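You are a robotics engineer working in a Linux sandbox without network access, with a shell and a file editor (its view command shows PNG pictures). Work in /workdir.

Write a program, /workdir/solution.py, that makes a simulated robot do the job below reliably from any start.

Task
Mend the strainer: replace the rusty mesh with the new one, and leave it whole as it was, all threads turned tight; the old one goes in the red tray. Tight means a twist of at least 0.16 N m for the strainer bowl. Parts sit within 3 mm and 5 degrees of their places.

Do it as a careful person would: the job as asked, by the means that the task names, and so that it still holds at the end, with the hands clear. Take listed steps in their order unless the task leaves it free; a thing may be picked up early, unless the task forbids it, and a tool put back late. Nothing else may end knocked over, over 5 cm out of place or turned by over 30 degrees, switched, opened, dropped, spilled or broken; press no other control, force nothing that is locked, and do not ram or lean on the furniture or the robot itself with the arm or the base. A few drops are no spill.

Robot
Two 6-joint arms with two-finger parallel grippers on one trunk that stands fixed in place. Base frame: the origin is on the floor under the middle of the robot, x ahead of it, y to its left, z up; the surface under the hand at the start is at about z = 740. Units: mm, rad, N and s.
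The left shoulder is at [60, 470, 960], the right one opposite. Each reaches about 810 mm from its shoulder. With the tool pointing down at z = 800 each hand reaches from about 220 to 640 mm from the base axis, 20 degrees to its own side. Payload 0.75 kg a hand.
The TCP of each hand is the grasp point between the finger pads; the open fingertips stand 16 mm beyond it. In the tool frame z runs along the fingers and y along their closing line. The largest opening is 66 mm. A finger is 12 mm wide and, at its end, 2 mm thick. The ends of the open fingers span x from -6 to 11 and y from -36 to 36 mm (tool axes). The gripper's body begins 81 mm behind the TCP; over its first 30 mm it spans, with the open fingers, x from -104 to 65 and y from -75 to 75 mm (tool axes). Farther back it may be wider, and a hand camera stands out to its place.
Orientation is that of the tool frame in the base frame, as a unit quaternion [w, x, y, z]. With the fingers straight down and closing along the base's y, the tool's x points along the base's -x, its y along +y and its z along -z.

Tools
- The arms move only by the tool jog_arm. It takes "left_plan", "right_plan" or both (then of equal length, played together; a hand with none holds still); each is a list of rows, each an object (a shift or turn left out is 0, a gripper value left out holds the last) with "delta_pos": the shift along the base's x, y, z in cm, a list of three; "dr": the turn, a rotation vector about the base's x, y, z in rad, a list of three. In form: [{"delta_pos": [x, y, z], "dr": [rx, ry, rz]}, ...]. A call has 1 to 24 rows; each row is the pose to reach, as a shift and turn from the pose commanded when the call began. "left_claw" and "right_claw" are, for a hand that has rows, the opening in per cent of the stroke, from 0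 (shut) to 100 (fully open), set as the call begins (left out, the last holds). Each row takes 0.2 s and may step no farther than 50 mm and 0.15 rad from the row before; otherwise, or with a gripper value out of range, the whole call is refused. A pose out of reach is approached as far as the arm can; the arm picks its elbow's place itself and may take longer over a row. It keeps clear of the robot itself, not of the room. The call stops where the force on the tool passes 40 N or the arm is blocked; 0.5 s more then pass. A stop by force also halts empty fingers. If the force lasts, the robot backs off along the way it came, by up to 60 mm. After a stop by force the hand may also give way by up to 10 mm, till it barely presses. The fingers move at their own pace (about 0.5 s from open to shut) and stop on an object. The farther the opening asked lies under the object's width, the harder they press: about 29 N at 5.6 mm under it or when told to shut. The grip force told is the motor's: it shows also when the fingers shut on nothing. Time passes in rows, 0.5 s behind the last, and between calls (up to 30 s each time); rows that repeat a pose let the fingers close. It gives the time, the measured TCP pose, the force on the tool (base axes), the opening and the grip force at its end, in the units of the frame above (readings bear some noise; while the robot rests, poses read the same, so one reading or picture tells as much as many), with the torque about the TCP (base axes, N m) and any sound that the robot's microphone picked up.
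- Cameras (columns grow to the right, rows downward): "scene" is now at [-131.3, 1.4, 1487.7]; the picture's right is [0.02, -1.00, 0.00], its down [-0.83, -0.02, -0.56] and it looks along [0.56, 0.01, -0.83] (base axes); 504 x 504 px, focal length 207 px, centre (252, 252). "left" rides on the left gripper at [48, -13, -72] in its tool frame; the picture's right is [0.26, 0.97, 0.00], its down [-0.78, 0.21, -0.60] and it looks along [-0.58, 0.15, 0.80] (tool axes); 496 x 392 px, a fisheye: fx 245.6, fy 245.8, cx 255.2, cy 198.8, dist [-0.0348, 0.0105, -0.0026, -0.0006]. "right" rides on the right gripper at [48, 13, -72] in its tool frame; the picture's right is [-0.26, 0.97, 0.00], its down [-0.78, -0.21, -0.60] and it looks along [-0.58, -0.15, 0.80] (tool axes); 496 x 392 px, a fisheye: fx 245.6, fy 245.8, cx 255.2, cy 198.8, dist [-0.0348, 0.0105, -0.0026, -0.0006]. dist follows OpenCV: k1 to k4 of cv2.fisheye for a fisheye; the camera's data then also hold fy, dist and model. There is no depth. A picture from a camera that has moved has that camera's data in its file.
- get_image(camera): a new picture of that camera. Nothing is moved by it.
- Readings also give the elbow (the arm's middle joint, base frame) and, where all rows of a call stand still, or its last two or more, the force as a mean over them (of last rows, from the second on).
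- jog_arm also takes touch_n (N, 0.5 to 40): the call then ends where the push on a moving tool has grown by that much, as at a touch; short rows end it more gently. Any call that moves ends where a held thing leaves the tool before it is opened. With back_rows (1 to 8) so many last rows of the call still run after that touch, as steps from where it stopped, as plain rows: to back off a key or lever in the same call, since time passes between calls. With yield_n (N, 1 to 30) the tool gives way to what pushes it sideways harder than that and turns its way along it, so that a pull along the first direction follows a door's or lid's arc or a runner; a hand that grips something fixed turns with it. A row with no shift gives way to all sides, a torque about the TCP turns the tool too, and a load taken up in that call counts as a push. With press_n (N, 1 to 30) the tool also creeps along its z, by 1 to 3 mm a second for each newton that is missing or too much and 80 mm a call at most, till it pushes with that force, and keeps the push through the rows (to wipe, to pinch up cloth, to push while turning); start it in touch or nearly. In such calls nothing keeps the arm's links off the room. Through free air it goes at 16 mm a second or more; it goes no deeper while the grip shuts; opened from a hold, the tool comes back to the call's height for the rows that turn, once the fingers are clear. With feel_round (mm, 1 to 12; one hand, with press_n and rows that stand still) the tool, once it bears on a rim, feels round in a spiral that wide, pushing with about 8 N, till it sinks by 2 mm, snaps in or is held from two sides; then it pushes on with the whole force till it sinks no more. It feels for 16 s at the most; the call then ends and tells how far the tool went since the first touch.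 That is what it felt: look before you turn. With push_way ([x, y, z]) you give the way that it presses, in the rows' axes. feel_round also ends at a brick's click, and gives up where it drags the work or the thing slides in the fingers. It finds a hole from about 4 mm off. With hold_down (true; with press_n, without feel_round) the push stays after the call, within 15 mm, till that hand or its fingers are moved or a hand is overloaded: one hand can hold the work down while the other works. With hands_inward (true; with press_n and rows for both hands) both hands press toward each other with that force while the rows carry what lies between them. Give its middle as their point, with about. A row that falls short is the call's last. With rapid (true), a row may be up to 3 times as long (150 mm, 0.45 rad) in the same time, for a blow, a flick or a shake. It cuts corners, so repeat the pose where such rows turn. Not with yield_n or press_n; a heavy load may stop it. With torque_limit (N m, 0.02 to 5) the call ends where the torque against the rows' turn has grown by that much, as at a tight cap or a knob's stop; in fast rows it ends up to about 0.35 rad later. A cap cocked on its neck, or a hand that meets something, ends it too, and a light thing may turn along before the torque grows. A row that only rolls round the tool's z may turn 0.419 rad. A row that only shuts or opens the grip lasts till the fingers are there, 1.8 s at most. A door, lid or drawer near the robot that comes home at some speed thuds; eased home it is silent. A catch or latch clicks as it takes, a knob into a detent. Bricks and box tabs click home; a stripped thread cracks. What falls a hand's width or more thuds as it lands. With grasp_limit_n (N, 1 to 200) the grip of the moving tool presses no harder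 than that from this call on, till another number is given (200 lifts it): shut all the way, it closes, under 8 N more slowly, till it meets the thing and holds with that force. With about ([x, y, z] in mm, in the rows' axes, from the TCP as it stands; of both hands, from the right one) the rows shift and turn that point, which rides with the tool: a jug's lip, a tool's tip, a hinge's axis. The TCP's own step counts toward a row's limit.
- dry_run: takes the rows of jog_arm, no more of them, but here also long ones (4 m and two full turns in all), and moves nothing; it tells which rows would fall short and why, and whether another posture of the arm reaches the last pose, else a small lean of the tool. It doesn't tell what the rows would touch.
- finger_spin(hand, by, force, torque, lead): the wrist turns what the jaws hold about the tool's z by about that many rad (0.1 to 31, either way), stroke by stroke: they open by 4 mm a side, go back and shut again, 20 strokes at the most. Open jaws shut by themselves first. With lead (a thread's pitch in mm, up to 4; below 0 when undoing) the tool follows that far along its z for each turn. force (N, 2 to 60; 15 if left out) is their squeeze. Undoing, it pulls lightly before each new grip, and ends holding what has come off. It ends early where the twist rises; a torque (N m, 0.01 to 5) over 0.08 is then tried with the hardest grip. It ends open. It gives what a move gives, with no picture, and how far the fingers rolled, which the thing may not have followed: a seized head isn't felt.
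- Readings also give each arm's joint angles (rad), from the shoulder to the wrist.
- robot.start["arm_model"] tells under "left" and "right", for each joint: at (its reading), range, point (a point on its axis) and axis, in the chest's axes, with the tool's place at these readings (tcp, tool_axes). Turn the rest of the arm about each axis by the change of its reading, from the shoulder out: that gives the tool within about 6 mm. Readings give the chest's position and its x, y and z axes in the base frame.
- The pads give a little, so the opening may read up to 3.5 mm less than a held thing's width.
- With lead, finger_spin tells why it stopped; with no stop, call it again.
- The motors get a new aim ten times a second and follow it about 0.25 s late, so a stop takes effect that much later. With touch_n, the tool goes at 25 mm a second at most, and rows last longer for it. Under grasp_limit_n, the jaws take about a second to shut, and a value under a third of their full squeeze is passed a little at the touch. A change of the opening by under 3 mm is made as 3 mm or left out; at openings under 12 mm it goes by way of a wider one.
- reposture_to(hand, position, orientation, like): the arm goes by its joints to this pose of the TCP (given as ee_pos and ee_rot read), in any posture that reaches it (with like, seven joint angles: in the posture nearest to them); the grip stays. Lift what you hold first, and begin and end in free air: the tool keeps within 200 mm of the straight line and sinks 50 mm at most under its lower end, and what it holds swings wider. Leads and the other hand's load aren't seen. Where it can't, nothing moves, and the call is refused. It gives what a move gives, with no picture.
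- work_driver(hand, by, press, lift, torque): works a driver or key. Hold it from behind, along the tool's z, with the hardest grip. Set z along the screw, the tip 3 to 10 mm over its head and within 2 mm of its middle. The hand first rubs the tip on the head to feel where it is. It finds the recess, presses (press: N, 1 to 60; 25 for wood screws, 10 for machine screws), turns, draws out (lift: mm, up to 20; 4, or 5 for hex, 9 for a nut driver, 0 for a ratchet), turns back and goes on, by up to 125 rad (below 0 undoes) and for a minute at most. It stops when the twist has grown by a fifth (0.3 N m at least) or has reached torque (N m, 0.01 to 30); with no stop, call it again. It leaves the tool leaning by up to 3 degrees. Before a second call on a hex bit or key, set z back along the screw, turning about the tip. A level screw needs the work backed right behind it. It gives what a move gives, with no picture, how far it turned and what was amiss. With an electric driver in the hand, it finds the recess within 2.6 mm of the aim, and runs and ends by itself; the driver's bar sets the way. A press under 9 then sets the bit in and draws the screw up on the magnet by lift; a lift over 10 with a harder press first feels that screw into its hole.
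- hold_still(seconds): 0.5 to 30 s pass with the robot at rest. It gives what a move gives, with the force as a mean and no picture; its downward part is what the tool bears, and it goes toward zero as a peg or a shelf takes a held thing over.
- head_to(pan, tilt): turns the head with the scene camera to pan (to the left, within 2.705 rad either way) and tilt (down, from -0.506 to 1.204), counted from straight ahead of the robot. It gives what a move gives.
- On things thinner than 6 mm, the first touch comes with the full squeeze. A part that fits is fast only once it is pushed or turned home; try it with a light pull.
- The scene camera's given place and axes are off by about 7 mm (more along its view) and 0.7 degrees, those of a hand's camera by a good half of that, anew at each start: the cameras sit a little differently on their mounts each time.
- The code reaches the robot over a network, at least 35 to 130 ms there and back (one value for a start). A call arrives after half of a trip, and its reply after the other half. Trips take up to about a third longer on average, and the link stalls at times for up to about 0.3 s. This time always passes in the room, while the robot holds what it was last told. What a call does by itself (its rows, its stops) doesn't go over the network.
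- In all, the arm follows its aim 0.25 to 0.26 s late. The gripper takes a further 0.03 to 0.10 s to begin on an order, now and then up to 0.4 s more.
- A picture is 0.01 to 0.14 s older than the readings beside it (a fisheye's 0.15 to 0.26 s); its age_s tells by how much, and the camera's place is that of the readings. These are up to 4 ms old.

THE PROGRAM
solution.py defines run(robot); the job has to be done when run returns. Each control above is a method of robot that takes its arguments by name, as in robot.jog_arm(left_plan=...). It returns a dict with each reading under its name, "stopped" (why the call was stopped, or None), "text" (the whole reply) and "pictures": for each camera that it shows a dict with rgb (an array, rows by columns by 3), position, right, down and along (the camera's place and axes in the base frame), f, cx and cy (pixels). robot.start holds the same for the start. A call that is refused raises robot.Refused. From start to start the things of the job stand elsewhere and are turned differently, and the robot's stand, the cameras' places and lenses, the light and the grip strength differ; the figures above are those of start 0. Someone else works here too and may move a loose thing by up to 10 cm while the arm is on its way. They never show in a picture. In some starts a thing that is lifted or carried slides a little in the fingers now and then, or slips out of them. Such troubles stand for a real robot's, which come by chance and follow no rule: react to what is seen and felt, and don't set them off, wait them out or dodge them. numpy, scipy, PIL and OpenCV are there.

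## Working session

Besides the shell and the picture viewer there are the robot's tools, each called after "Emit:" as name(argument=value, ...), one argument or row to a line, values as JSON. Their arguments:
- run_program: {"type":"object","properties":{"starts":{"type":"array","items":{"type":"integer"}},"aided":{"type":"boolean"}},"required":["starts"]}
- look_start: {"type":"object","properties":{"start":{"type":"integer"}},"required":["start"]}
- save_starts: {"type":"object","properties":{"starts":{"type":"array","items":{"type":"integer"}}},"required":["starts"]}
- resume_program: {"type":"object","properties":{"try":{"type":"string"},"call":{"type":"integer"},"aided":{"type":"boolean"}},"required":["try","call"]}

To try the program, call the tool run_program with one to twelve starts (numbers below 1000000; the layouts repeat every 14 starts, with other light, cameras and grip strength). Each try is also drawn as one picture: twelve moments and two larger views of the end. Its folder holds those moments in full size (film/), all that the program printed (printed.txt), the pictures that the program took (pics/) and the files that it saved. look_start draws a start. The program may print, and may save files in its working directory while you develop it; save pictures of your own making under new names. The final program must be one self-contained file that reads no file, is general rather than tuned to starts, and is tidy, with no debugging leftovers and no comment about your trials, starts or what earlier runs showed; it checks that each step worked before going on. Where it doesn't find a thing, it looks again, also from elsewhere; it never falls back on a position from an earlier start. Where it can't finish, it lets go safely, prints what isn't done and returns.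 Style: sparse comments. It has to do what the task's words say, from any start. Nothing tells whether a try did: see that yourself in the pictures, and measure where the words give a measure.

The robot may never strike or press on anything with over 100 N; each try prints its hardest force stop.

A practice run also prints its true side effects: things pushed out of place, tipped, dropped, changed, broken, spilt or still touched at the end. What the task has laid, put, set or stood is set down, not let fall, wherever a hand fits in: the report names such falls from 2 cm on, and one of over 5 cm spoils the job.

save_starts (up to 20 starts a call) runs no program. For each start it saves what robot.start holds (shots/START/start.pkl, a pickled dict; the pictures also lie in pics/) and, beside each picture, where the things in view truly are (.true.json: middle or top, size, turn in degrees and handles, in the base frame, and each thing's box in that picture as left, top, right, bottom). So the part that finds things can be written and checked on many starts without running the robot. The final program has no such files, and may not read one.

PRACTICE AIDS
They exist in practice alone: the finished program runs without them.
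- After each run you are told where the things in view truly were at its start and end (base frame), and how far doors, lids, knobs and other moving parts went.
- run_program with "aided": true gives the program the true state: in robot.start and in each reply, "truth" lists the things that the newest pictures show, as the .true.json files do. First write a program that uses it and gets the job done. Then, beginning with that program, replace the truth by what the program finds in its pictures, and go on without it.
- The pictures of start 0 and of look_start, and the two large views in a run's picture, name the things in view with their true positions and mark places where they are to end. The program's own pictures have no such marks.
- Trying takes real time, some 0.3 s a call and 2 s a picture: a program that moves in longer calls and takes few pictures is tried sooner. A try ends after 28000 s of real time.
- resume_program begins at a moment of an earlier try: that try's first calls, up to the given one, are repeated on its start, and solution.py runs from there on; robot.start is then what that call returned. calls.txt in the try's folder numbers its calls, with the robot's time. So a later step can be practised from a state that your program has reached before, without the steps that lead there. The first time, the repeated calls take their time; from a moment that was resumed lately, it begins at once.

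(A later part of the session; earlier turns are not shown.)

```bash
cd /workdir && cat src/40_arm.py
```

```text
# ---------------------------------------------------------------- the arms

TIP = np.array([3.0, 0, 16])
HAND = np.array([[x, y, z] for x in np.linspace(-104, 65, 8) for y in np.linspace(-75, 75, 7) for z in (-81, -111)]
                + [[70, y, -60] for y in (-30, 0, 30)] + [[x, y, -170] for x in (-45, 45) for y in (-45, 0, 45)])
FINGERS = np.array([[x, side * y, z] for side in (-1, 1) for x, y, z in ((3, 30, 16), (12, 42, -10), (-23, 45, -45))])
SHUT = np.array([[x, side * y, z] for side in (-1, 1) for x, y, z in ((12, 13, -10), (-23, 20, -45))])


class Link:
    """The robot, with its newest readings and the sounds heard since they were last cleared."""

    def __init__(self, robot):
        self.robot, self.readings, self.sounds = robot, dict(robot.start), ""

    def call(self, name, **arguments):
        try:
            reply = getattr(self.robot, name)(**arguments)
        except self.robot.Refused as refusal:
            raise Trouble(f"{name} was refused: {refusal}") from None
        self.readings.update(reply)
        self.sounds += str(reply.get("heard") or "")
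        return reply

    def picture(self, camera):
        return self.call("get_image", camera=camera)["pictures"][camera]


class Arm:
    """One arm, moved in joint terms so that the play in its joints can be led."""

    JOINTS = [0, 1, 3, 4, 5, 6]
    PLAY = np.array([2.4, 11.3, 6.8, 2.6, 2.8, 1.7]) * 1e-3
    STIFFNESS = np.array([230, 230, 230, 150, 150, 9]) * 1e3
    SAG = 4.4e-5
    STROKE = 66.0

    def __init__(self, link, side):
        self.link, self.side = link, side
        start = link.readings
        model = start["arm_model"][side]
        chest = np.array(start["chest position"], float)
        self.home = np.array(model["at"])[self.JOINTS]
        self.limits = np.array(model["range"])[self.JOINTS]
        self.pivots = np.array(model["point"])[self.JOINTS] + chest
        self.axes = unit(np.array(model["axis"], float)[self.JOINTS])
        u, _, v = np.linalg.svd(np.array(model["tool_axes"]).T)
        self.home_tool = pose(np.array(model["tcp"]) + chest, u @ v)
        along = self.home_tool[:3, 2]
        self.axes[5], self.pivots[5] = np.sign(self.axes[5] @ along) * along, self.home_tool[:3, 3]
        self.shoulder = self.pivots[1]
        self.hand_length = np.linalg.norm(self.home_tool[:3, 3] - self.pivots[4])
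        self.upper = np.linalg.norm(self.pivots[2] - self.pivots[1])
        self.fore = np.linalg.norm(self.pivots[4] - self.pivots[2])
        self.bias, self.offset, self.trim = np.zeros(6), np.zeros(3), np.zeros(6)
        self.aim = self.hung(self.q)
        self.held = self.grasp = self.span = None
        self.mount = inverse(self.reading()) @ View.given(start["pictures"][side])

    def forward(self, q):
        T, axes, pivots = np.eye(4), [], []
        for axis, pivot, R in zip(self.axes, self.pivots, turn(self.axes * (q - self.home)[:, None])):
            axes.append(T[:3, :3] @ axis)
            pivots.append(apply(T, pivot))
            T = T @ pose(pivot - R @ pivot, R)
        T = T @ self.home_tool
        return T, np.r_[np.cross(axes, T[:3, 3] - np.array(pivots)).T, np.array(axes).T]

    def solve(self, goal, q):
        """Joint angles near q for a tool pose, or None."""
        scale = np.array([1, 1, 1, 200, 200, 200.0])
        for _ in range(30):
            T, J = self.forward(q)
            miss = np.r_[goal[:3, 3] - T[:3, 3], turn_of(goal[:3, :3] @ T[:3, :3].T)] * scale
            if np.abs(miss).max() < 0.02:
                return q
            J = J * scale[:, None]
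            step = np.linalg.solve(J.T @ J + 4 * np.eye(6), J.T @ miss)
            q = q + step / max(1, np.abs(step).max() / 0.4)
        return None

    def reading(self):
        w, x, y, z = self.link.readings[self.side + "_ee_rot"]
        return pose(self.link.readings[self.side + "_ee_pos"], Rotation.from_quat([x, y, z, w]).as_matrix())

    @property
    def q(self):
        coarse = np.array(self.link.readings[self.side + "_joint angles"])[self.JOINTS]
        fine = self.solve(self.reading(), coarse)
        return coarse if fine is None else fine

    def tool_at(self, q):
        return shifted(self.forward(q + self.bias)[0], self.offset)

    @property
    def tool(self):
        return self.tool_at(self.q)

    @property
    def width(self):
        return self.link.readings[self.side + "_grip_width"]

    def outward(self, p):
        return bearing(p - self.shoulder)

    def wrist(self, T):
        """The wrist's place from the shoulder."""
        return T[:3, 3] - self.hand_length * T[:3, 2] - self.offset - self.shoulder

    def slack(self, T):
        """How much farther the wrist could be from the shoulder."""
        bend = self.limits[2, 0] + self.bias[2]
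        reach = math.hypot(self.upper + self.fore * math.cos(bend), self.fore * math.sin(bend))
        return reach - np.linalg.norm(self.wrist(T))

    def comfort(self, T):
        """1 where the arm is not stretched, straight at the wrist or at its own stand; below 0 where it cannot work."""
        wrist = self.wrist(T)
        far = np.linalg.norm(wrist)
        opening = math.acos(np.clip((far ** 2 + self.fore ** 2 - self.upper ** 2) / (2 * far * self.fore), -1, 1))
        pitch = math.atan2(wrist[2], flat(wrist)) - opening
        bend = np.linalg.norm(between(math.cos(pitch) * heading(bearing(wrist)) + math.sin(pitch) * Z, T[:3, 2]))
        body = apply(T, HAND)
        ahead = (body[:, 0] - np.interp(body[:, 2], [825, 865], [168, 140])).min()
        return min(1.0, (self.slack(T) - 8) / 20, (far - 170) / 40, ahead / 20,
                   (bend - 0.15) / 0.25, (1.95 - bend) / 0.2)

    def in_reach(self, T):
        """T, drawn toward the shoulder if it is too far."""
        while self.slack(T) < 10 and flat(self.wrist(T)) > 100:
            T = shifted(T, -3 * heading(bearing(self.wrist(T))))
        return T

    def calibrate(self, sightings):
        """Fit the joints' errors to sightings (joint readings, pose in the camera) of one upright thing."""
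        spread = np.array([0.015, 0.02, 0.025, 0.045, 0.03, 0.03, 6, 6, 12, 1e3, 1e3])
        weights = np.array([1, 1, 1, 100, 100])
        x = np.zeros(11)
        for _ in range(4):
            rows, misses = [np.diag(1 / spread)], [-x / spread]
            for q, seen in sightings:
                T, J = self.forward(q + x[:6])
                thing = T @ self.mount @ seen
                point, axis = apply(thing, 100 * Z), thing[:3, 2]
                row = np.zeros((5, 11))
                row[:3, :6] = J[:3] + np.cross(J[3:].T, point - T[:3, 3]).T
                row[3:, :6] = np.cross(J[3:].T, axis).T[:2]
                row[:3, 6:9], row[:2, 9:] = np.eye(3), -np.eye(2)
                rows.append(row * weights[:, None])
                misses.append(np.r_[np.r_[x[9:], TABLE + 100] - point - x[6:9], -axis[:2]] * weights)
            x += np.linalg.lstsq(np.concatenate(rows), np.concatenate(misses), rcond=None)[0]
        self.bias, self.offset = x[:6], x[6:9]
        return np.abs(misses[1:]).max()

    def route(self, goals, step=30.0):
        """Joint readings along straight lines through the goals; None if out of reach or the wrist would flip."""
        q = self.q + self.bias
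        T, path = self.forward(q)[0], []
        for goal in goals:
            goal = shifted(goal, -self.offset)
            shift, twist = goal[:3, 3] - T[:3, 3], turn_of(goal[:3, :3] @ T[:3, :3].T)
            n = max(1, math.ceil(np.linalg.norm(shift) / step), math.ceil(np.linalg.norm(twist) / 0.1))
            for k in range(1, n + 1):
                q = self.solve(pose(T[:3, 3] + shift * k / n, turn(twist * k / n) @ T[:3, :3]), q)
                if q is None or q[4] < 0.1 or np.any(np.clip(q - self.bias, *self.limits.T) != q - self.bias):
                    return None
                path.append(q - self.bias)
            T = goal
        return path

    def hung(self, q):
        """The aim at which the joints hang at q, amid their play."""
        return q + self.trim + np.array([0, self.SAG * self.forward(q)[1][2, 1], 0, 0, 0, 0])

    def send(self, aims, **options):
        """Command a series of joint aims."""
        rows = [self.forward(self.aim)[0]]
        for T in (self.forward(aim)[0] for aim in aims):
            last = rows[-1]
            shift, twist = T[:3, 3] - last[:3, 3], turn_of(T[:3, :3] @ last[:3, :3].T)
            rolls = np.linalg.norm(shift) < 1e-3 and np.linalg.norm(np.cross(twist, T[:3, 2])) < 1e-4
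            n = max(1, math.ceil(np.linalg.norm(shift) / 48),
                    math.ceil(np.linalg.norm(twist) / (0.41 if rolls else 0.14)))
            rows += [pose(last[:3, 3] + shift * k / n, turn(twist * k / n) @ last[:3, :3]) for k in range(1, n + 1)]
        for first in range(0, len(rows) - 1, 24):
            base = rows[first]
            plan = [{"delta_pos": ((T[:3, 3] - base[:3, 3]) / 10).tolist(),
                     "dr": turn_of(T[:3, :3] @ base[:3, :3].T).tolist()} for T in rows[first + 1:first + 25]]
            reply = self.link.call("jog_arm", **{self.side + "_plan": plan}, **options)
            if reply["stopped"]:
                self.aim = (self.q + self.hung(self.q)) / 2
                raise Stopped(f"the {self.side} arm was stopped: {reply['stopped']}")
            if "out of reach" in reply["text"]:
                self.aim = self.hung(self.q)
                if np.linalg.norm((self.forward(self.aim)[0] - rows[-1])[:3, 3]) > 20:
                    raise Stopped(f"the {self.side} arm fell short")
                return
        self.aim = aims[-1]

    def follow(self, path, free=True):
        """Run through joint readings, each joint led by its play in the way it has to go.

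        After a move in free air, what is missed goes into the trim; what is too much for that corrects the aim.
        """
        q = self.q
        moving = np.abs(np.array(path) - q).max(0) > 7e-4
        path = [np.where(moving, goal, q) for goal in path]
        last = path[-1] - (path[-2] if len(path) > 1 else q)
        if np.abs(last).max() > 0.02:
            path[-1:] = [path[-1] - 0.35 * last, path[-1] - 0.08 * last, path[-1]]
        lead, aims = self.aim - self.hung(q), []
        for goal in path:
            way = np.clip((goal - q) / 3e-4, -1, 1)
            new = np.clip(lead + np.abs(way) * (np.sign(way) * self.PLAY - lead), -self.PLAY, self.PLAY)
            if not aims and np.abs(new - lead).max() > 0.006:
                aims.append(self.hung(q) + new)
            q, lead = goal, new
            aims.append(self.hung(q) + lead)
        self.send(aims + aims[-1:] * 2)
        if free:
            miss = np.clip(q - self.q, -0.025, 0.025)
            wanted = self.trim + miss - 0.5 * np.clip(miss, -0.005, 0.005)
            self.trim = np.clip(wanted, -0.015, 0.015)
            self.aim = self.aim - wanted + self.trim

    def move(self, *goals, step=12.0, free=True):
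        path = self.route(goals, step)
        if path is None:
            raise Trouble(f"the {self.side} arm cannot reach {np.round(goals[-1][:3, 3])}")
        self.follow(path, free)

    def miss(self, goal, point=(0, 0, 0)):
        return apply(goal, point) - apply(self.tool, point)

    def relax(self):
        """Aim at where the joints are, so that they push neither way."""
        self.send([self.hung(self.q)])

    def push(self, force):
        """Bear on what the hand touches with this force, and no more to the sides than need be."""
        q = self.q
        torque = self.forward(q)[1][:3].T @ force
        aim = self.hung(q) + torque / self.STIFFNESS + self.PLAY * np.clip(torque / 300, -1, 1)
        self.send([aim] * 3)

    def roll(self, by, pace=0.4, **options):
        """Turn the hand about its own axis; gives the twist that then works against it."""
        n = max(1, math.ceil(abs(by) / pace))
        self.send([self.aim + np.eye(6)[5] * by * k / n for k in range(1, n + 1)], **options)
        return math.copysign(1, by) * self.link.readings[self.side + "_moment"][2]

    def grip(self, width):
        claw = float(np.clip(100 * width / self.STROKE, 0, 100))
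        self.link.call("jog_arm", **{self.side + "_plan": [{}, {}], self.side + "_claw": claw})

    def close_on(self, span):
        """Shut the fingers; True if they meet something that wide."""
        self.relax()
        self.grip(0)
        self.span = span
        note("gripped", self.width)
        return self.holds

    @property
    def holds(self):
        return abs(self.width - self.span) < 4

    def count_as_slid(self):
        """Note that the held part now hangs in the fingers by its top."""
        sunk = self.held.height - 13 - apply(inverse(self.grasp), TIP)[2]
        self.span, self.grasp = self.width, self.grasp @ pose(-max(sunk, 0) * Z)

    def view(self, picture, q):
        view = View(picture, self.tool_at(q) @ self.mount)
        mask_fingers(view, self.tool_at(q), self.width)
        return view

    def look(self):
        return self.view(self.link.picture(self.side), self.q)
```

```bash
cd /workdir && cat src/50_bench.py
```

```text
# ---------------------------------------------------------------- looking and moving about

SEEN, SURE, CERTAIN = 0.45, 0.55, 0.66
NEAREST = 255.0
SLIDE = 22.0


def hand_pose(point, yaw, tilt, axis=Z, tip=TIP):
    R = turn(between(Z, axis)) @ attitude(yaw, tilt)
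    return pose(point - R @ tip, R)


def facing(T):
    """The heading toward which the hand at T looks."""
    return bearing(np.cross(T[:3, 1], Z))


def at_height(p, z):
    return np.array([p[0], p[1], z])


def grounded(T):
    return aligned(shifted(T, (TABLE - T[2, 3]) * Z))


def apart(places, p):
    """The level distance of each of the places from p."""
    return np.linalg.norm(places[..., :2] - p[:2], axis=-1)


def in_rectangle(places, T, a, b):
    """Whether places, seen from above, lie in a rectangle of these half sizes about T."""
    return np.all(np.abs((places[..., :2] - T[:2, 3]) @ T[:2, :2]) < [a, b], -1)


class Bench:
    """What is on the table, and the ways to look at it and to move among it."""

    def __init__(self, robot):
        self.link = Link(robot)
        self.arms = self.right, self.left = Arm(self.link, "right"), Arm(self.link, "left")
        self.cover, self.bowl, self.keeper = cover(), bowl(), keeper()
        self.old, self.new = mesh("rusty mesh"), mesh("new mesh")
        self.parts = [self.old, self.new, self.keeper, self.bowl, self.cover]
        self.stack = [self.old, self.keeper, self.bowl, self.cover]
        self.tray = tray()
        self.H = self.ground = None
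        self.shunned, self.misses = [], 0
        self.surveyed = self.head_lost = self.steadied = False

    def loose_parts(self, but=None):
        """The parts that are known to rest on the table."""
        busy = self.stack + [arm.held for arm in self.arms] + [but]
        return [part for part in self.parts if part.T is not None and not part.lost and part not in busy]

    def obstacles(self, but=None):
        """Upright drums (place, radius, top) round all that stands on the table."""
        if self.H is None:
            return []
        drums = [(self.H[:3, 3], 31, TABLE + head(self.stack).height), (self.H[:3, 3], 60, TABLE + PLATE)]
        for x, y, radius, top in ((54, 30, 42, PLATE), (46, 11, 13, 52), (63, 0, 17, 52)):
            drums += [(place, radius, TABLE + top) for place in apply(self.H, rectangle(x, y, 0))]
        for thing in [self.tray] + self.loose_parts(but):
            ends = apply(thing.T, [[0, 0, 0], [0, 0, thing.height]])
            lean = flat(thing.T[:3, 2])
            drums.append((ends.mean(0), thing.radius + lean * thing.height / 2, ends[:, 2].max() + lean * thing.radius))
        return drums

    def clearance(self, T, but=None, fingers=FINGERS):
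        """The gap between the hand at T and everything else."""
        body = apply(T, HAND)
        points = np.r_[body, apply(T, fingers)]
        gaps = [np.maximum(apart(points, place) - radius, points[:, 2] - top).min()
                for place, radius, top in self.obstacles(but)]
        return min(*gaps, body[:, 2].min() - TABLE, body[:, 1].min() - self.ground.side + 5)

    def hands_apart(self, T):
        """The gap between the right hand at T and the left one, where that holds the head down."""
        if not self.steadied:
            return np.inf
        return np.linalg.norm(apply(T, HAND)[:, None] - apply(self.left.tool, HAND), axis=2).min()

    def way(self, arm, goal):
        """A route to a tool pose over whatever stands between, with room for a held part to slide; or None."""
        start = arm.tool
        line = np.linspace(start[:3, 3], goal[:3, 3], 20)
        tops = [top for place, radius, top in self.obstacles() if apart(line, place).min() < radius + 110]
        floor = 15 + max(tops + [TABLE + (200 if self.H is None else 62)])
        points = np.r_[HAND, FINGERS]
        if arm.held:
            points = np.r_[points, apply(shifted(arm.grasp, SLIDE * Z), octagon(arm.held.radius, 0))]

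        def raised(T):
            return arm.in_reach(shifted(T, max(0, floor - apply(T, points)[:, 2].min()) * Z))

        def plumb(T, yaw):
            return raised(pose(T[:3, 3], attitude(yaw)))

        detour = [plumb(start, facing(start)), plumb(pose(line[10]), arm.outward(line[10])), plumb(goal, facing(goal))]
        for stops in ([], detour):
            path = arm.route([raised(start), *stops, raised(goal), goal], 36)
            if path:
                return path
        return None

    def go(self, arm, goal):
        path = self.way(arm, goal)
        if path is None:
            raise Trouble(f"the {arm.side} arm has no way to {np.round(goal[:3, 3])}")
        arm.follow(path)

    def rest(self, arm):
        place = np.array([arm.shoulder[0] + 300, 0.8 * arm.shoulder[1], TABLE + 250])
        if np.linalg.norm(arm.tool[:3, 3] - place) > 60:
            self.go(arm, hand_pose(place, arm.outward(place), 0))

    def travel(self, arm, goal):
        if not self.steadied:
            self.rest(self.left if arm is self.right else self.right)
        self.go(arm, goal)

    def scan(self, *things):
        """The scene camera's view, and where it shows these things to stand."""
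        for arm in self.arms:
            self.rest(arm)
        for pan, tilt in ((0, 1.0), (-0.3, 0.85), (0.3, 1.15)):
            self.link.call("head_to", pan=pan, tilt=tilt)
            view = View(self.link.picture("scene"))
            fits = [search(view, thing, lambda p: (np.abs(p[:, 0] - 420) < 280) & (np.abs(p[:, 1]) < 600))
                    for thing in things]
            note("survey", *[(fit.p, fit.score) for fit in fits])
            missing = [thing.name for thing, fit in zip(things, fits) if fit.score < SURE]
            if not missing:
                return view, *(grounded(fit.T) for fit in fits)
        raise Trouble(f"the {missing[0]} is nowhere in sight")

    def survey(self):
        """Find the strainer, the tray and the bare table."""
        view, self.H, self.tray.T = self.scan(head(self.stack), self.tray)
        self.ground = Ground(view, [(self.H[:3, 3], 104), (self.tray.T[:3, 3], self.tray.radius)])
        self.surveyed = True

    def calibrate(self, arm):
        """Learn the hand camera's place and the joints' errors from four views of the strainer."""
        strainer = head(self.stack)
        top = apply(self.H, strainer.height * Z)
        arm.grip(arm.STROKE)
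        shots = []
        for swing, tilt, back, up in ((0, 0.1, 130, 25), (0.9, 0.2, 70, 35), (-0.9, 0.2, 70, 35), (0, 0.3, 40, 30)):
            yaw = arm.outward(top) + swing
            self.travel(arm, arm.in_reach(hand_pose(top - back * heading(yaw) + up * Z, yaw, tilt)))
            shots.append((self.link.picture(arm.side), arm.q))
        arm.mount = find_mount([picture for picture, _ in shots], arm.mount, arm.width)
        sightings = []
        for picture, q in shots:
            view = arm.view(picture, q)
            fit = track(view, strainer, self.H, 35, lean=0.06)
            note("view", fit.p, fit.score)
            if fit.score > SURE:
                sightings.append((q, inverse(view.T) @ fit.T))
        if len(sightings) < 3 or arm.calibrate(sightings) > 6:
            self.surveyed = False
            raise Trouble(f"the {arm.side} hand's views of the strainer do not agree")
        q, seen = sightings[-1]
        found = aligned(arm.tool_at(q) @ arm.mount @ seen)
        error = at_height((self.H - found)[:3, 3], 0)
        arm.offset, self.H = arm.offset + error, shifted(found, error)
        note("calibrated", arm.bias * 1e3, arm.offset, found[:3, 3])

    def see_head(self, view, blockers=()):
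        fit = revisit(view, head(self.stack), aligned(self.H), (8, 30, 130), blockers, lean=0.015)
        note("head", fit.p, fit.axis * 57.3, fit.score, fit.weakest)
        self.head_lost = fit.score < SEEN
        if self.head_lost:
            raise Trouble("the strainer is not where it was")
        self.H = fit.T
        return fit.T

    def check_stack(self, view):
        """See the head, and that its topmost part is still on it."""
        whole, short = (revisit(view, head(stack), aligned(self.H), (8,), lean=0.015).score
                        for stack in (self.stack, self.stack[:-1]))
        note("stack", whole, short)
        if short > max(whole + 0.04, 0.6):
            part = self.stack.pop()
            part.T, part.lost = self.H @ pose(part.level * Z), True
            raise Trouble(f"the {part.name} is no longer on the strainer")
        self.see_head(view)

    def sees_tray(self, view, blockers=()):
        guesses = sweep(view, self.tray, [grounded(self.tray.T)], 35, blockers, view.tint(self.tray), keep=6)
        fit = polish(view, self.tray, guesses, [0.02, 0.02, self.tray.spin, 10, 10, 1], blockers)
        note("tray", fit.p, fit.score, fit.weakest, likeness(view, self.tray, fit.T))
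        if fit.score * likeness(view, self.tray, fit.T) > 0.35:
            self.tray.T = fit.T
        return self.tray.T is fit.T

    def see_part(self, view, part):
        """The pose of a part that is on the head or about where it was on the table."""
        if part in self.stack:
            part.T = self.see_head(view) @ pose(part.level * Z)
            return part.T
        fit = revisit(view.of(part), part, aligned(part.T) if part.upright else part.T, (7, 22),
                      lean=0.02 if part.upright else 0.08)
        note(part.name, fit.p, fit.axis * 57.3, fit.score, fit.weakest)
        if fit.weakest < SEEN:
            part.lost = True
            raise Trouble(f"the {part.name} is not where it was")
        part.T = fit.T
        return fit.T

    def see_held(self, arm, view):
        """Measure how the part sits in the fingers."""
        part, local = arm.held, view.of(arm.held).within(arm.tool)
        if not arm.holds:
            raise Trouble(f"the {part.name} has slipped")
        spread, down = [0.04, 0.04, part.spin, 3, 1.5, 3], -arm.tool[2, :3]

        def fitted(slide, swing, yaw=0.0):
            guess = pose(TIP + slide * down, turn(swing * Y)) @ shifted(arm.grasp, -TIP) @ pose(R=turn(yaw * Z))
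            fit = refine(local, part.shape, guess, spread, blur=5)
            fit.score -= 0.02 * bool(slide or swing) + 0.001 * abs(slide)
            return fit

        fits = [fitted(0, 0, yaw) for yaw in part.turns]
        for slides, swings in (((-3, 0, 4), (0, 0.1, -0.1)), (range(-8, 33, 4), (0, 0.1, -0.1, 0.25, -0.25))):
            fits += [fitted(slide, swing) for slide in slides for swing in swings]
            fit = refine(local, part.shape, max(fits, key=SCORE).T, spread, blur=1.3)
            if fit.score > 0.62:
                break
        note("held", fit.p, fit.axis * 57.3, fit.score)
        if fit.score > SURE or fit.score > 0.4 and np.linalg.norm(fit.p - arm.grasp[:3, 3]) < 4:
            arm.grasp = fit.T
        part.T = arm.tool @ arm.grasp
        return part.T

    def look_down(self, post, back, up):
        """A picture of a place on the table, by the hand on its side."""
        arm = self.left if post[1] > 0 else self.right
        yaw = arm.outward(post)
        tops = [top + 20 for place, radius, top in self.obstacles() if flat(place - post) < radius + back + 110]
        place = np.maximum(post - back * heading(yaw), [NEAREST, self.ground.side + 110, 0])
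        arm.grip(arm.STROKE)
        self.travel(arm, arm.in_reach(hand_pose(at_height(place, max(tops + [TABLE + up])), yaw, 0)))
        return arm.look()

    def locate_head(self):
        for back, up in ((90, 200), (150, 220), (30, 240)):
            with contextlib.suppress(Trouble):
                self.check_stack(self.look_down(self.H[:3, 3], back, up))
                return
        raise Trouble("the strainer is nowhere in sight")

    def spot(self, view, part, post):
        """The part's likeliest pose in a view of the place post, on the table or on the strainer's plate."""
        others = [(head(self.stack).shape, self.H)] + [(other.shape, other.T) for other in self.loose_parts(part)]
        decoys = [place for place in part.failures if sum(flat(place - other) < 25 for other in part.failures) > 1]

        def on_table(places):
            fit = self.ground.open_at(places, 0.85 * part.radius) & (apart(places, post) < 280)
            for taken in [T[:3, 3] for _, T in others] + decoys:
                fit &= apart(places, taken) > 30
            return fit & (np.min([apart(places, arm.shoulder) for arm in self.arms], 0) < 760)

        def on_plate(places):
            return on_table(places) & in_rectangle(places, self.H, 95, 70)

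        fits = []
        for level, allowed in ((0, on_table), (PLATE, on_plate)):
            blockers = [(shape, shifted(T, -level * Z)) for shape, T in others]
            fit = search(view.within(pose(level * Z)), part, allowed, blockers)
            fits.append(Fit(shifted(fit.T, level * Z), fit.score))
        return max(fits, key=SCORE)

    def confirm(self, part, post):
        """The fit of a part near post on which a second, closer look agrees; else an empty fit."""
        for back, up in ((90, 170), (50, 110), (70, 120)):
            fit = self.spot(self.look_down(post, back, up), part, post)
            note("search", part.name, post, fit.p, fit.axis, fit.score)
            if fit.score < 0.5:
                break
            post, before = apply(fit.T, part.height / 2 * Z), post
            if up < 170 and flat(post - before) < 20 and fit.score > SURE:
                return fit
        return Fit()

    def locate(self, part):
        """Look for a part, first near where it was, then farther and farther off; after a miss, from other places."""
        aside = 60 * bool(self.misses) * heading(2.4 * self.misses)
        posts = [np.array([x, y, TABLE]) + aside for y in (230, 60, -70, -230, -400) for x in (340, 520)]
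        if part.T is not None:
            posts = [part.middle + aside] + sorted(posts, key=lambda post: flat(post - part.middle))
        best = Fit()
        for post in posts:
            best = max(best, self.confirm(part, post), key=SCORE)
            if best.score > CERTAIN:
                break
        if best.score < SURE:
            self.misses, part.failures = self.misses + 1, []
            raise Trouble(f"the {part.name} is nowhere in sight")
        part.T, part.lost = best.T, False
```

```bash
cd /workdir && cat src/60_hands.py
```

```text
# ---------------------------------------------------------------- picking and placing

GRIPS = sorted((0.6 * abs(tilt - 0.28) + 0.2 * abs(swing), tilt, swing)
               for tilt in (-0.5, -0.25, *np.arange(0, 0.78, 0.07)) for swing in (0, 0.5, -0.5, 1, -1, 1.5, -1.5))
STEEPEST, LEAN = 0.78, 0.62
BACKWARD = math.sin(STEEPEST + 0.08)


class Handler(Bench):
    """Picking parts up, standing them upright and setting them down."""

    def grip_pose(self, arm, part, T, tilt, swing=0.0):
        point = apply(T, (part.hold + 5 * abs(math.sin(tilt))) * Z)
        return hand_pose(point, arm.outward(point) + swing, tilt, T[:3, 2])

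    def best_grip(self, arm, part, place, later, routed=False):
        """How well (above 0 if at all) the arm takes the part at place and holds it at later places; tilt; swing."""
        best = (-99, -99, 0.0, 0.0)
        for cost, tilt, swing in GRIPS:
            if 1 - cost < best[0]:
                break
            G = self.grip_pose(arm, part, pose(place), tilt, swing)
            gap = self.hands_apart(G) / 2.5 if part in self.stack else self.clearance(G, part)
            worth = min(arm.comfort(G), (gap - 4) / 16)
            if worth - cost > best[0]:
                poses = [self.grip_pose(arm, part, pose(p), tilt) for p in later]
                worth = min(worth, *map(arm.comfort, poses + [shifted(G, 60 * Z)] * (part not in self.stack)))
            if worth - cost > best[0] and (not routed or worth < 0 or self.way(arm, G)):
                best = worth - cost, worth, tilt, swing
        return best[1:]

    def head_places(self, part):
        return [apply(self.H, z * Z) for z in (part.seat, part.clear + 15)]

    def handiness(self, part, place):
        """How well the right hand can take the part from there to the head: above 0 if at all."""
        worth, tilt, _ = self.best_grip(self.right, part, place, self.head_places(part))
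        return min(worth - 0.2, (0.6 - tilt) / 0.3, 1 + 5 * tilt)

    def places(self, part, arm, margin=22):
        """Bare places for a part, in the arm's reach and well apart from the others; the handy ones first."""
        points = self.ground.points[::4, ::4].reshape(-1, 3)
        room, depth = (grid[::4, ::4].ravel() for grid in (self.ground.room, self.ground.depth))
        room = np.min([room] + [apart(points, place) - radius for place, radius, _ in self.obstacles(part)], 0)
        room -= max(part.radius, part.height / 2 * self.lays(arm))
        fit = (room > margin) & (depth > 85) & self.ground.open_at(points)
        fit &= np.abs(apart(points, arm.shoulder) - 470) < 210
        for other in self.loose_parts(part):
            berth = 63 + margin * (1 if other.upright else 5)
            fit &= apart(points, other.middle) > berth + part.radius + other.radius
        for place in self.shunned:
            fit &= apart(points, place) > 50
        stretch = np.maximum(apart(points, self.right.shoulder) - 590, 0)
        cost = apart(points, self.H[:3, 3]) - 4 * np.minimum(room, 60) + 3 * stretch
        found = [k for k in np.argsort(cost) if fit[k]]
        handy = np.zeros(len(points))
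        handy[found[:120]] = [self.handiness(part, points[k]) for k in found[:120]]
        cost += 1e3 * (handy < 0.2) - 300 * np.minimum(handy, 0.8)
        return [points[k] for k in sorted(found, key=cost.__getitem__)]

    def align(self, arm, goal, tolerance, point=TIP, tries=3, upward=2.5):
        """Look and move until the hand is at the pose that goal makes of a picture."""
        for k in range(tries + 1):
            G = goal(arm.look())
            miss = arm.miss(G, point)
            twist = np.linalg.norm(turn_of(G[:3, :3] @ arm.tool[:3, :3].T))
            note("align", miss, twist * 57.3)
            there = flat(miss) < tolerance and abs(miss[2]) < max(upward, tolerance) and twist < 0.02 * tolerance
            if there or k == tries:
                return G
            tolerance += 0.12 * (k > 1)
            if flat(miss) > 25:
                self.travel(arm, G)
            else:
                arm.move(G)

    def hover(self, arm, part, grip):
        """Bring the open fingers over a part; grip gives the tool's pose for a pose of the part."""
        if part in self.stack:
            part.T = self.H @ pose(part.level * Z)
        arm.grip(part.span + 24)
        top = part.T[2, 3] + (part.height if part.upright else part.radius)
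        above = top + 22 - apply(grip(part.T), TIP)[2]
        self.travel(arm, arm.in_reach(shifted(grip(part.T), (above + 8) * Z)))
        self.align(arm, lambda view: arm.in_reach(shifted(grip(self.see_part(view, part)), above * Z)), 3.5, upward=12)

    def pick(self, arm, part, grip):
        try:
            self.hover(arm, part, grip)
            arm.move(grip(part.T))
            self.align(arm, lambda view: grip(self.see_part(view, part)), 1.2, upward=1.5, tries=10)
            if not arm.close_on(part.span):
                raise Trouble(f"the fingers missed the {part.name}")
        except Trouble:
            if part in self.stack:
                self.head_lost = True
            else:
                part.doubt()
            raise
        arm.held, arm.grasp, part.failures = part, inverse(arm.tool) @ part.T, []
        view = arm.look()
        self.see_held(arm, view)
        return view

    def pick_upright(self, arm, part, later):
        """Take a standing part with a grip that also serves at the later places."""
        place = apply(self.H, part.level * Z) if part in self.stack else part.T[:3, 3]
        _, tilt, swing = self.best_grip(arm, part, place, later, routed=True)
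        note("grip", part.name, _, tilt, swing)
        return self.pick(arm, part, lambda T: self.grip_pose(arm, part, T, tilt, swing))

    def rise(self, arm, by):
        arm.move(arm.in_reach(shifted(arm.tool, by * Z)), step=15)

    def release(self, arm):
        part = arm.held
        part.T = arm.tool @ arm.grasp
        arm.relax()
        arm.grip(arm.span + 20)
        arm.held = None
        self.rise(arm, part.T[2, 3] + part.height + 22 - apply(arm.tool, TIP)[2])

    def holding_at(self, arm, place, axis=Z, swing=0.0):
        """The tool's pose that has the held part's foot at place, the hand swung that far from facing outward.

        The part stands along axis, or as nearly so as the hand can tilt; where that is too little, it lies.
        """
        yaw, tilt = arm.outward(place) + swing, math.acos(-arm.grasp[2, 2])
        if tilt < STEEPEST + 0.08:
            G = aligned(arm.tool @ arm.grasp, axis) @ inverse(arm.grasp)
            R = turn(wrap(yaw - facing(G)) * axis) @ G[:3, :3]
        elif arm.grasp[0, 2] > BACKWARD:
            R = attitude(yaw, min(STEEPEST, arm.held.lying_pitch - tilt))
        else:
            R = attitude(yaw, min(STEEPEST, tilt - arm.held.lying_pitch * self.lays(arm)))
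        return pose(place - R @ arm.grasp[:3, 3], R)

    def lays(self, arm):
        """Whether the held part is too far from upright in the fingers to be stood up."""
        return arm.held is not None and (arm.grasp[0, 2] > BACKWARD
                                         or math.acos(-arm.grasp[2, 2]) > arm.held.lying_pitch - 0.3)

    def resting_at(self, arm, place, swing):
        """The tool's pose that has the held part's middle over place and its lowest point as high."""
        G = self.holding_at(arm, place, swing=swing)
        axis = (G @ arm.grasp)[:3, 2]
        lowest = min(z * axis[2] - r * flat(axis) for r, z in arm.held.shape.rims)
        return shifted(G, -at_height(axis * arm.held.height / 2, lowest))

    def set_down(self, arm, place, swing):
        """Lower the held part until the hand lags behind its aim, and let go."""
        part, lag = arm.held, 0.0

        def holding(height):
            return self.resting_at(arm, place + height * Z, swing)

        self.travel(arm, holding(35))
        self.see_held(arm, arm.look())
        for height in (18, 9, *range(0, -25, -3)):
            arm.move(holding(height), step=5, free=False)
            before, lag = lag, -arm.miss(holding(height), arm.grasp[:3, 3])[2]
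            note("down", height, lag)
            if lag > max(2.5, before + 1):
                if height + lag > 8:
                    self.see_held(arm, arm.look())
                if -arm.miss(holding(0), arm.grasp[:3, 3])[2] < 8 + 4 * (lag > 6):
                    laid = self.lays(arm)
                    self.release(arm)
                    if not laid:
                        part.T = pose(place) @ pose(R=aligned(part.T)[:3, :3])
                    return self.see_part(arm.look(), part)
                if lag > 12:
                    break
        self.shunned.append(place)
        raise Trouble(f"the {part.name} did not touch down")

    def fallen_grip(self, part, T, lean, roll=0.0, bank=0.0):
        """The tool's pose for taking a fallen part at T: leaning over its top, rolled, and banked about its axis."""
        along = T[:3, 2] if flat(T[:3, 2]) > 0.5 else T[:3, 0]
        G = hand_pose(apply(T, part.waist[0] * Z), bearing(along) + roll, -lean, tip=TIP - (3.5 if bank else 7) * Z)
        return T @ pose(R=turn(bank * Z)) @ inverse(T) @ G

    def ease(self, arm, part, G):
        """Above 0 where the arm can take a fallen part with the tool at G."""
        tips = apply(G, TIP + np.outer([-1, 1], (part.waist[1] / 2 + 13) * Y))
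        return min(arm.comfort(G), arm.comfort(shifted(G, 45 * Z)), self.clearance(G, part) / 10,
                   (tips[:, 2].min() - TABLE + 4) / 8)

    def choose(self, arm, places, gap):
        """The first of the places at which the arm can set the held part down with ease, and the hand's swing there.

        A part that has to be laid down is to point so that it can be stood up next.
        """
        part, lays = arm.held, self.lays(arm)
        swings = (0.9, -0.9, 2.2, -2.2, 1.6, -1.6, 0) if lays else (0, 0.7, -0.7, 1.2, -1.2)
        for count, least, then in (15, 0.75, 0.55), (None, 0.75, 0.55), (None, 0.3, 0.1), (None, 0.1, -np.inf):
            for swing, place in itertools.product(swings, places[:count]):
                G = self.resting_at(arm, place, swing)
                if lays and self.ease(arm, part, self.fallen_grip(part, G @ arm.grasp, LEAN)) < then:
                    continue
                if (all(arm.comfort(shifted(G, up * Z)) > least for up in (-6, 35, 70))
                        and self.clearance(G, part) > gap and self.way(arm, shifted(G, -20 * Z))):
                    note("park", place, swing, least, lays)
                    return place, swing
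        raise Trouble(f"there is no room to put the {part.name} down")

    def park(self, arm):
        """Set the held part down on a bare place; on a cramped one if need be."""
        try:
            choice = self.choose(arm, self.places(arm.held, arm), 12)
        except Trouble:
            choice = self.choose(arm, self.places(arm.held, arm, margin=0), 8)
        self.set_down(arm, *choice)

    def erect(self, part):
        """Take a fallen part with the hand leaning over its top, and stand it up; False if no hand can get at it.

        A part that does not allow that is taken in some other way and laid down so that it does.
        """
        ways = [part.T]
        if part.shape is TUBE:
            ways += [part.T @ pose(part.height * Z, turn(math.pi * X))]
        elif part.T[2, 2] < -0.9:
            ways += [part.T @ pose(R=turn(k * math.pi / 4 * Z)) for k in range(1, 8)]

        def merit(T, arm, lean, roll, bank):
            G = self.fallen_grip(part, T, lean, roll, bank)
            ease, twist = self.ease(arm, part, G), abs(wrap(facing(G) - arm.outward(part.middle)))
            gain = 0.6 if lean == LEAN else -0.2 * abs(lean)
            return (ease > 0.1) * (1 + ease + gain - 0.7 * abs(bank) - 0.05 * twist)

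        options = [(T, arm, lean, roll, bank) for T in ways for arm in self.arms
                   for lean, roll in ((LEAN, 0), (0, 0), (0, math.pi), (0.3, 0), (-0.3, 0), (-0.6, 0), (-0.6, math.pi))
                   for bank in (0, 0.28, -0.28, 0.55, -0.55)]
        for T, arm, *style in sorted(options, key=lambda option: -merit(*option)):
            if merit(T, arm, *style) > 0 and self.way(arm, self.fallen_grip(part, T, *style)):
                note("erect", part.name, arm.side, merit(T, arm, *style), style)
                part.T = T
                self.pick(arm, part, lambda T: self.fallen_grip(part, T, *style))
                self.rise(arm, 40)
                self.park(arm)
                return True
        return False

    def shift(self, part):
        """Carry a standing part to a better place; False if neither hand can get at it."""
        here, options = part.T[:3, 3], []
        self.shunned.append(here)
        for arm in self.arms:
            for place in self.places(part, arm)[:8] if flat(here - arm.shoulder) < 760 else []:
                options.append((self.best_grip(arm, part, here, [place], routed=True)[0], arm, place))
        worth, arm, place = max(options, key=lambda option: min(option[0], 0.75), default=(0, None, None))
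        note("shift", part.name, worth, arm and arm.side)
        if worth > 0:
            self.pick_upright(arm, part, [place])
            self.rise(arm, 30)
            self.park(arm)
        return worth > 0

    def bring_near(self, part):
        """Move the part to where the right hand can use it, or else a neighbour that is in the way."""
        near = [other for other in self.loose_parts(part)
                if other.upright and other is not self.old and flat(other.middle - part.middle) < 220]
        near.sort(key=lambda other: flat(other.middle - part.middle))
        if not any(self.shift(one) for one in [part] * int(part.upright) + near):
            part.doubt()
            raise Trouble(f"neither hand can get at the {part.name}")

    def make_handy(self, part):
        if part.T is None:
            self.locate(part)
        for _ in range(5):
            if part.upright and self.handiness(part, part.T[:3, 3]) >= 0:
                return
            if part.upright or not self.erect(part):
                self.bring_near(part)
        raise Trouble(f"the {part.name} cannot be brought within the right hand's reach")
```

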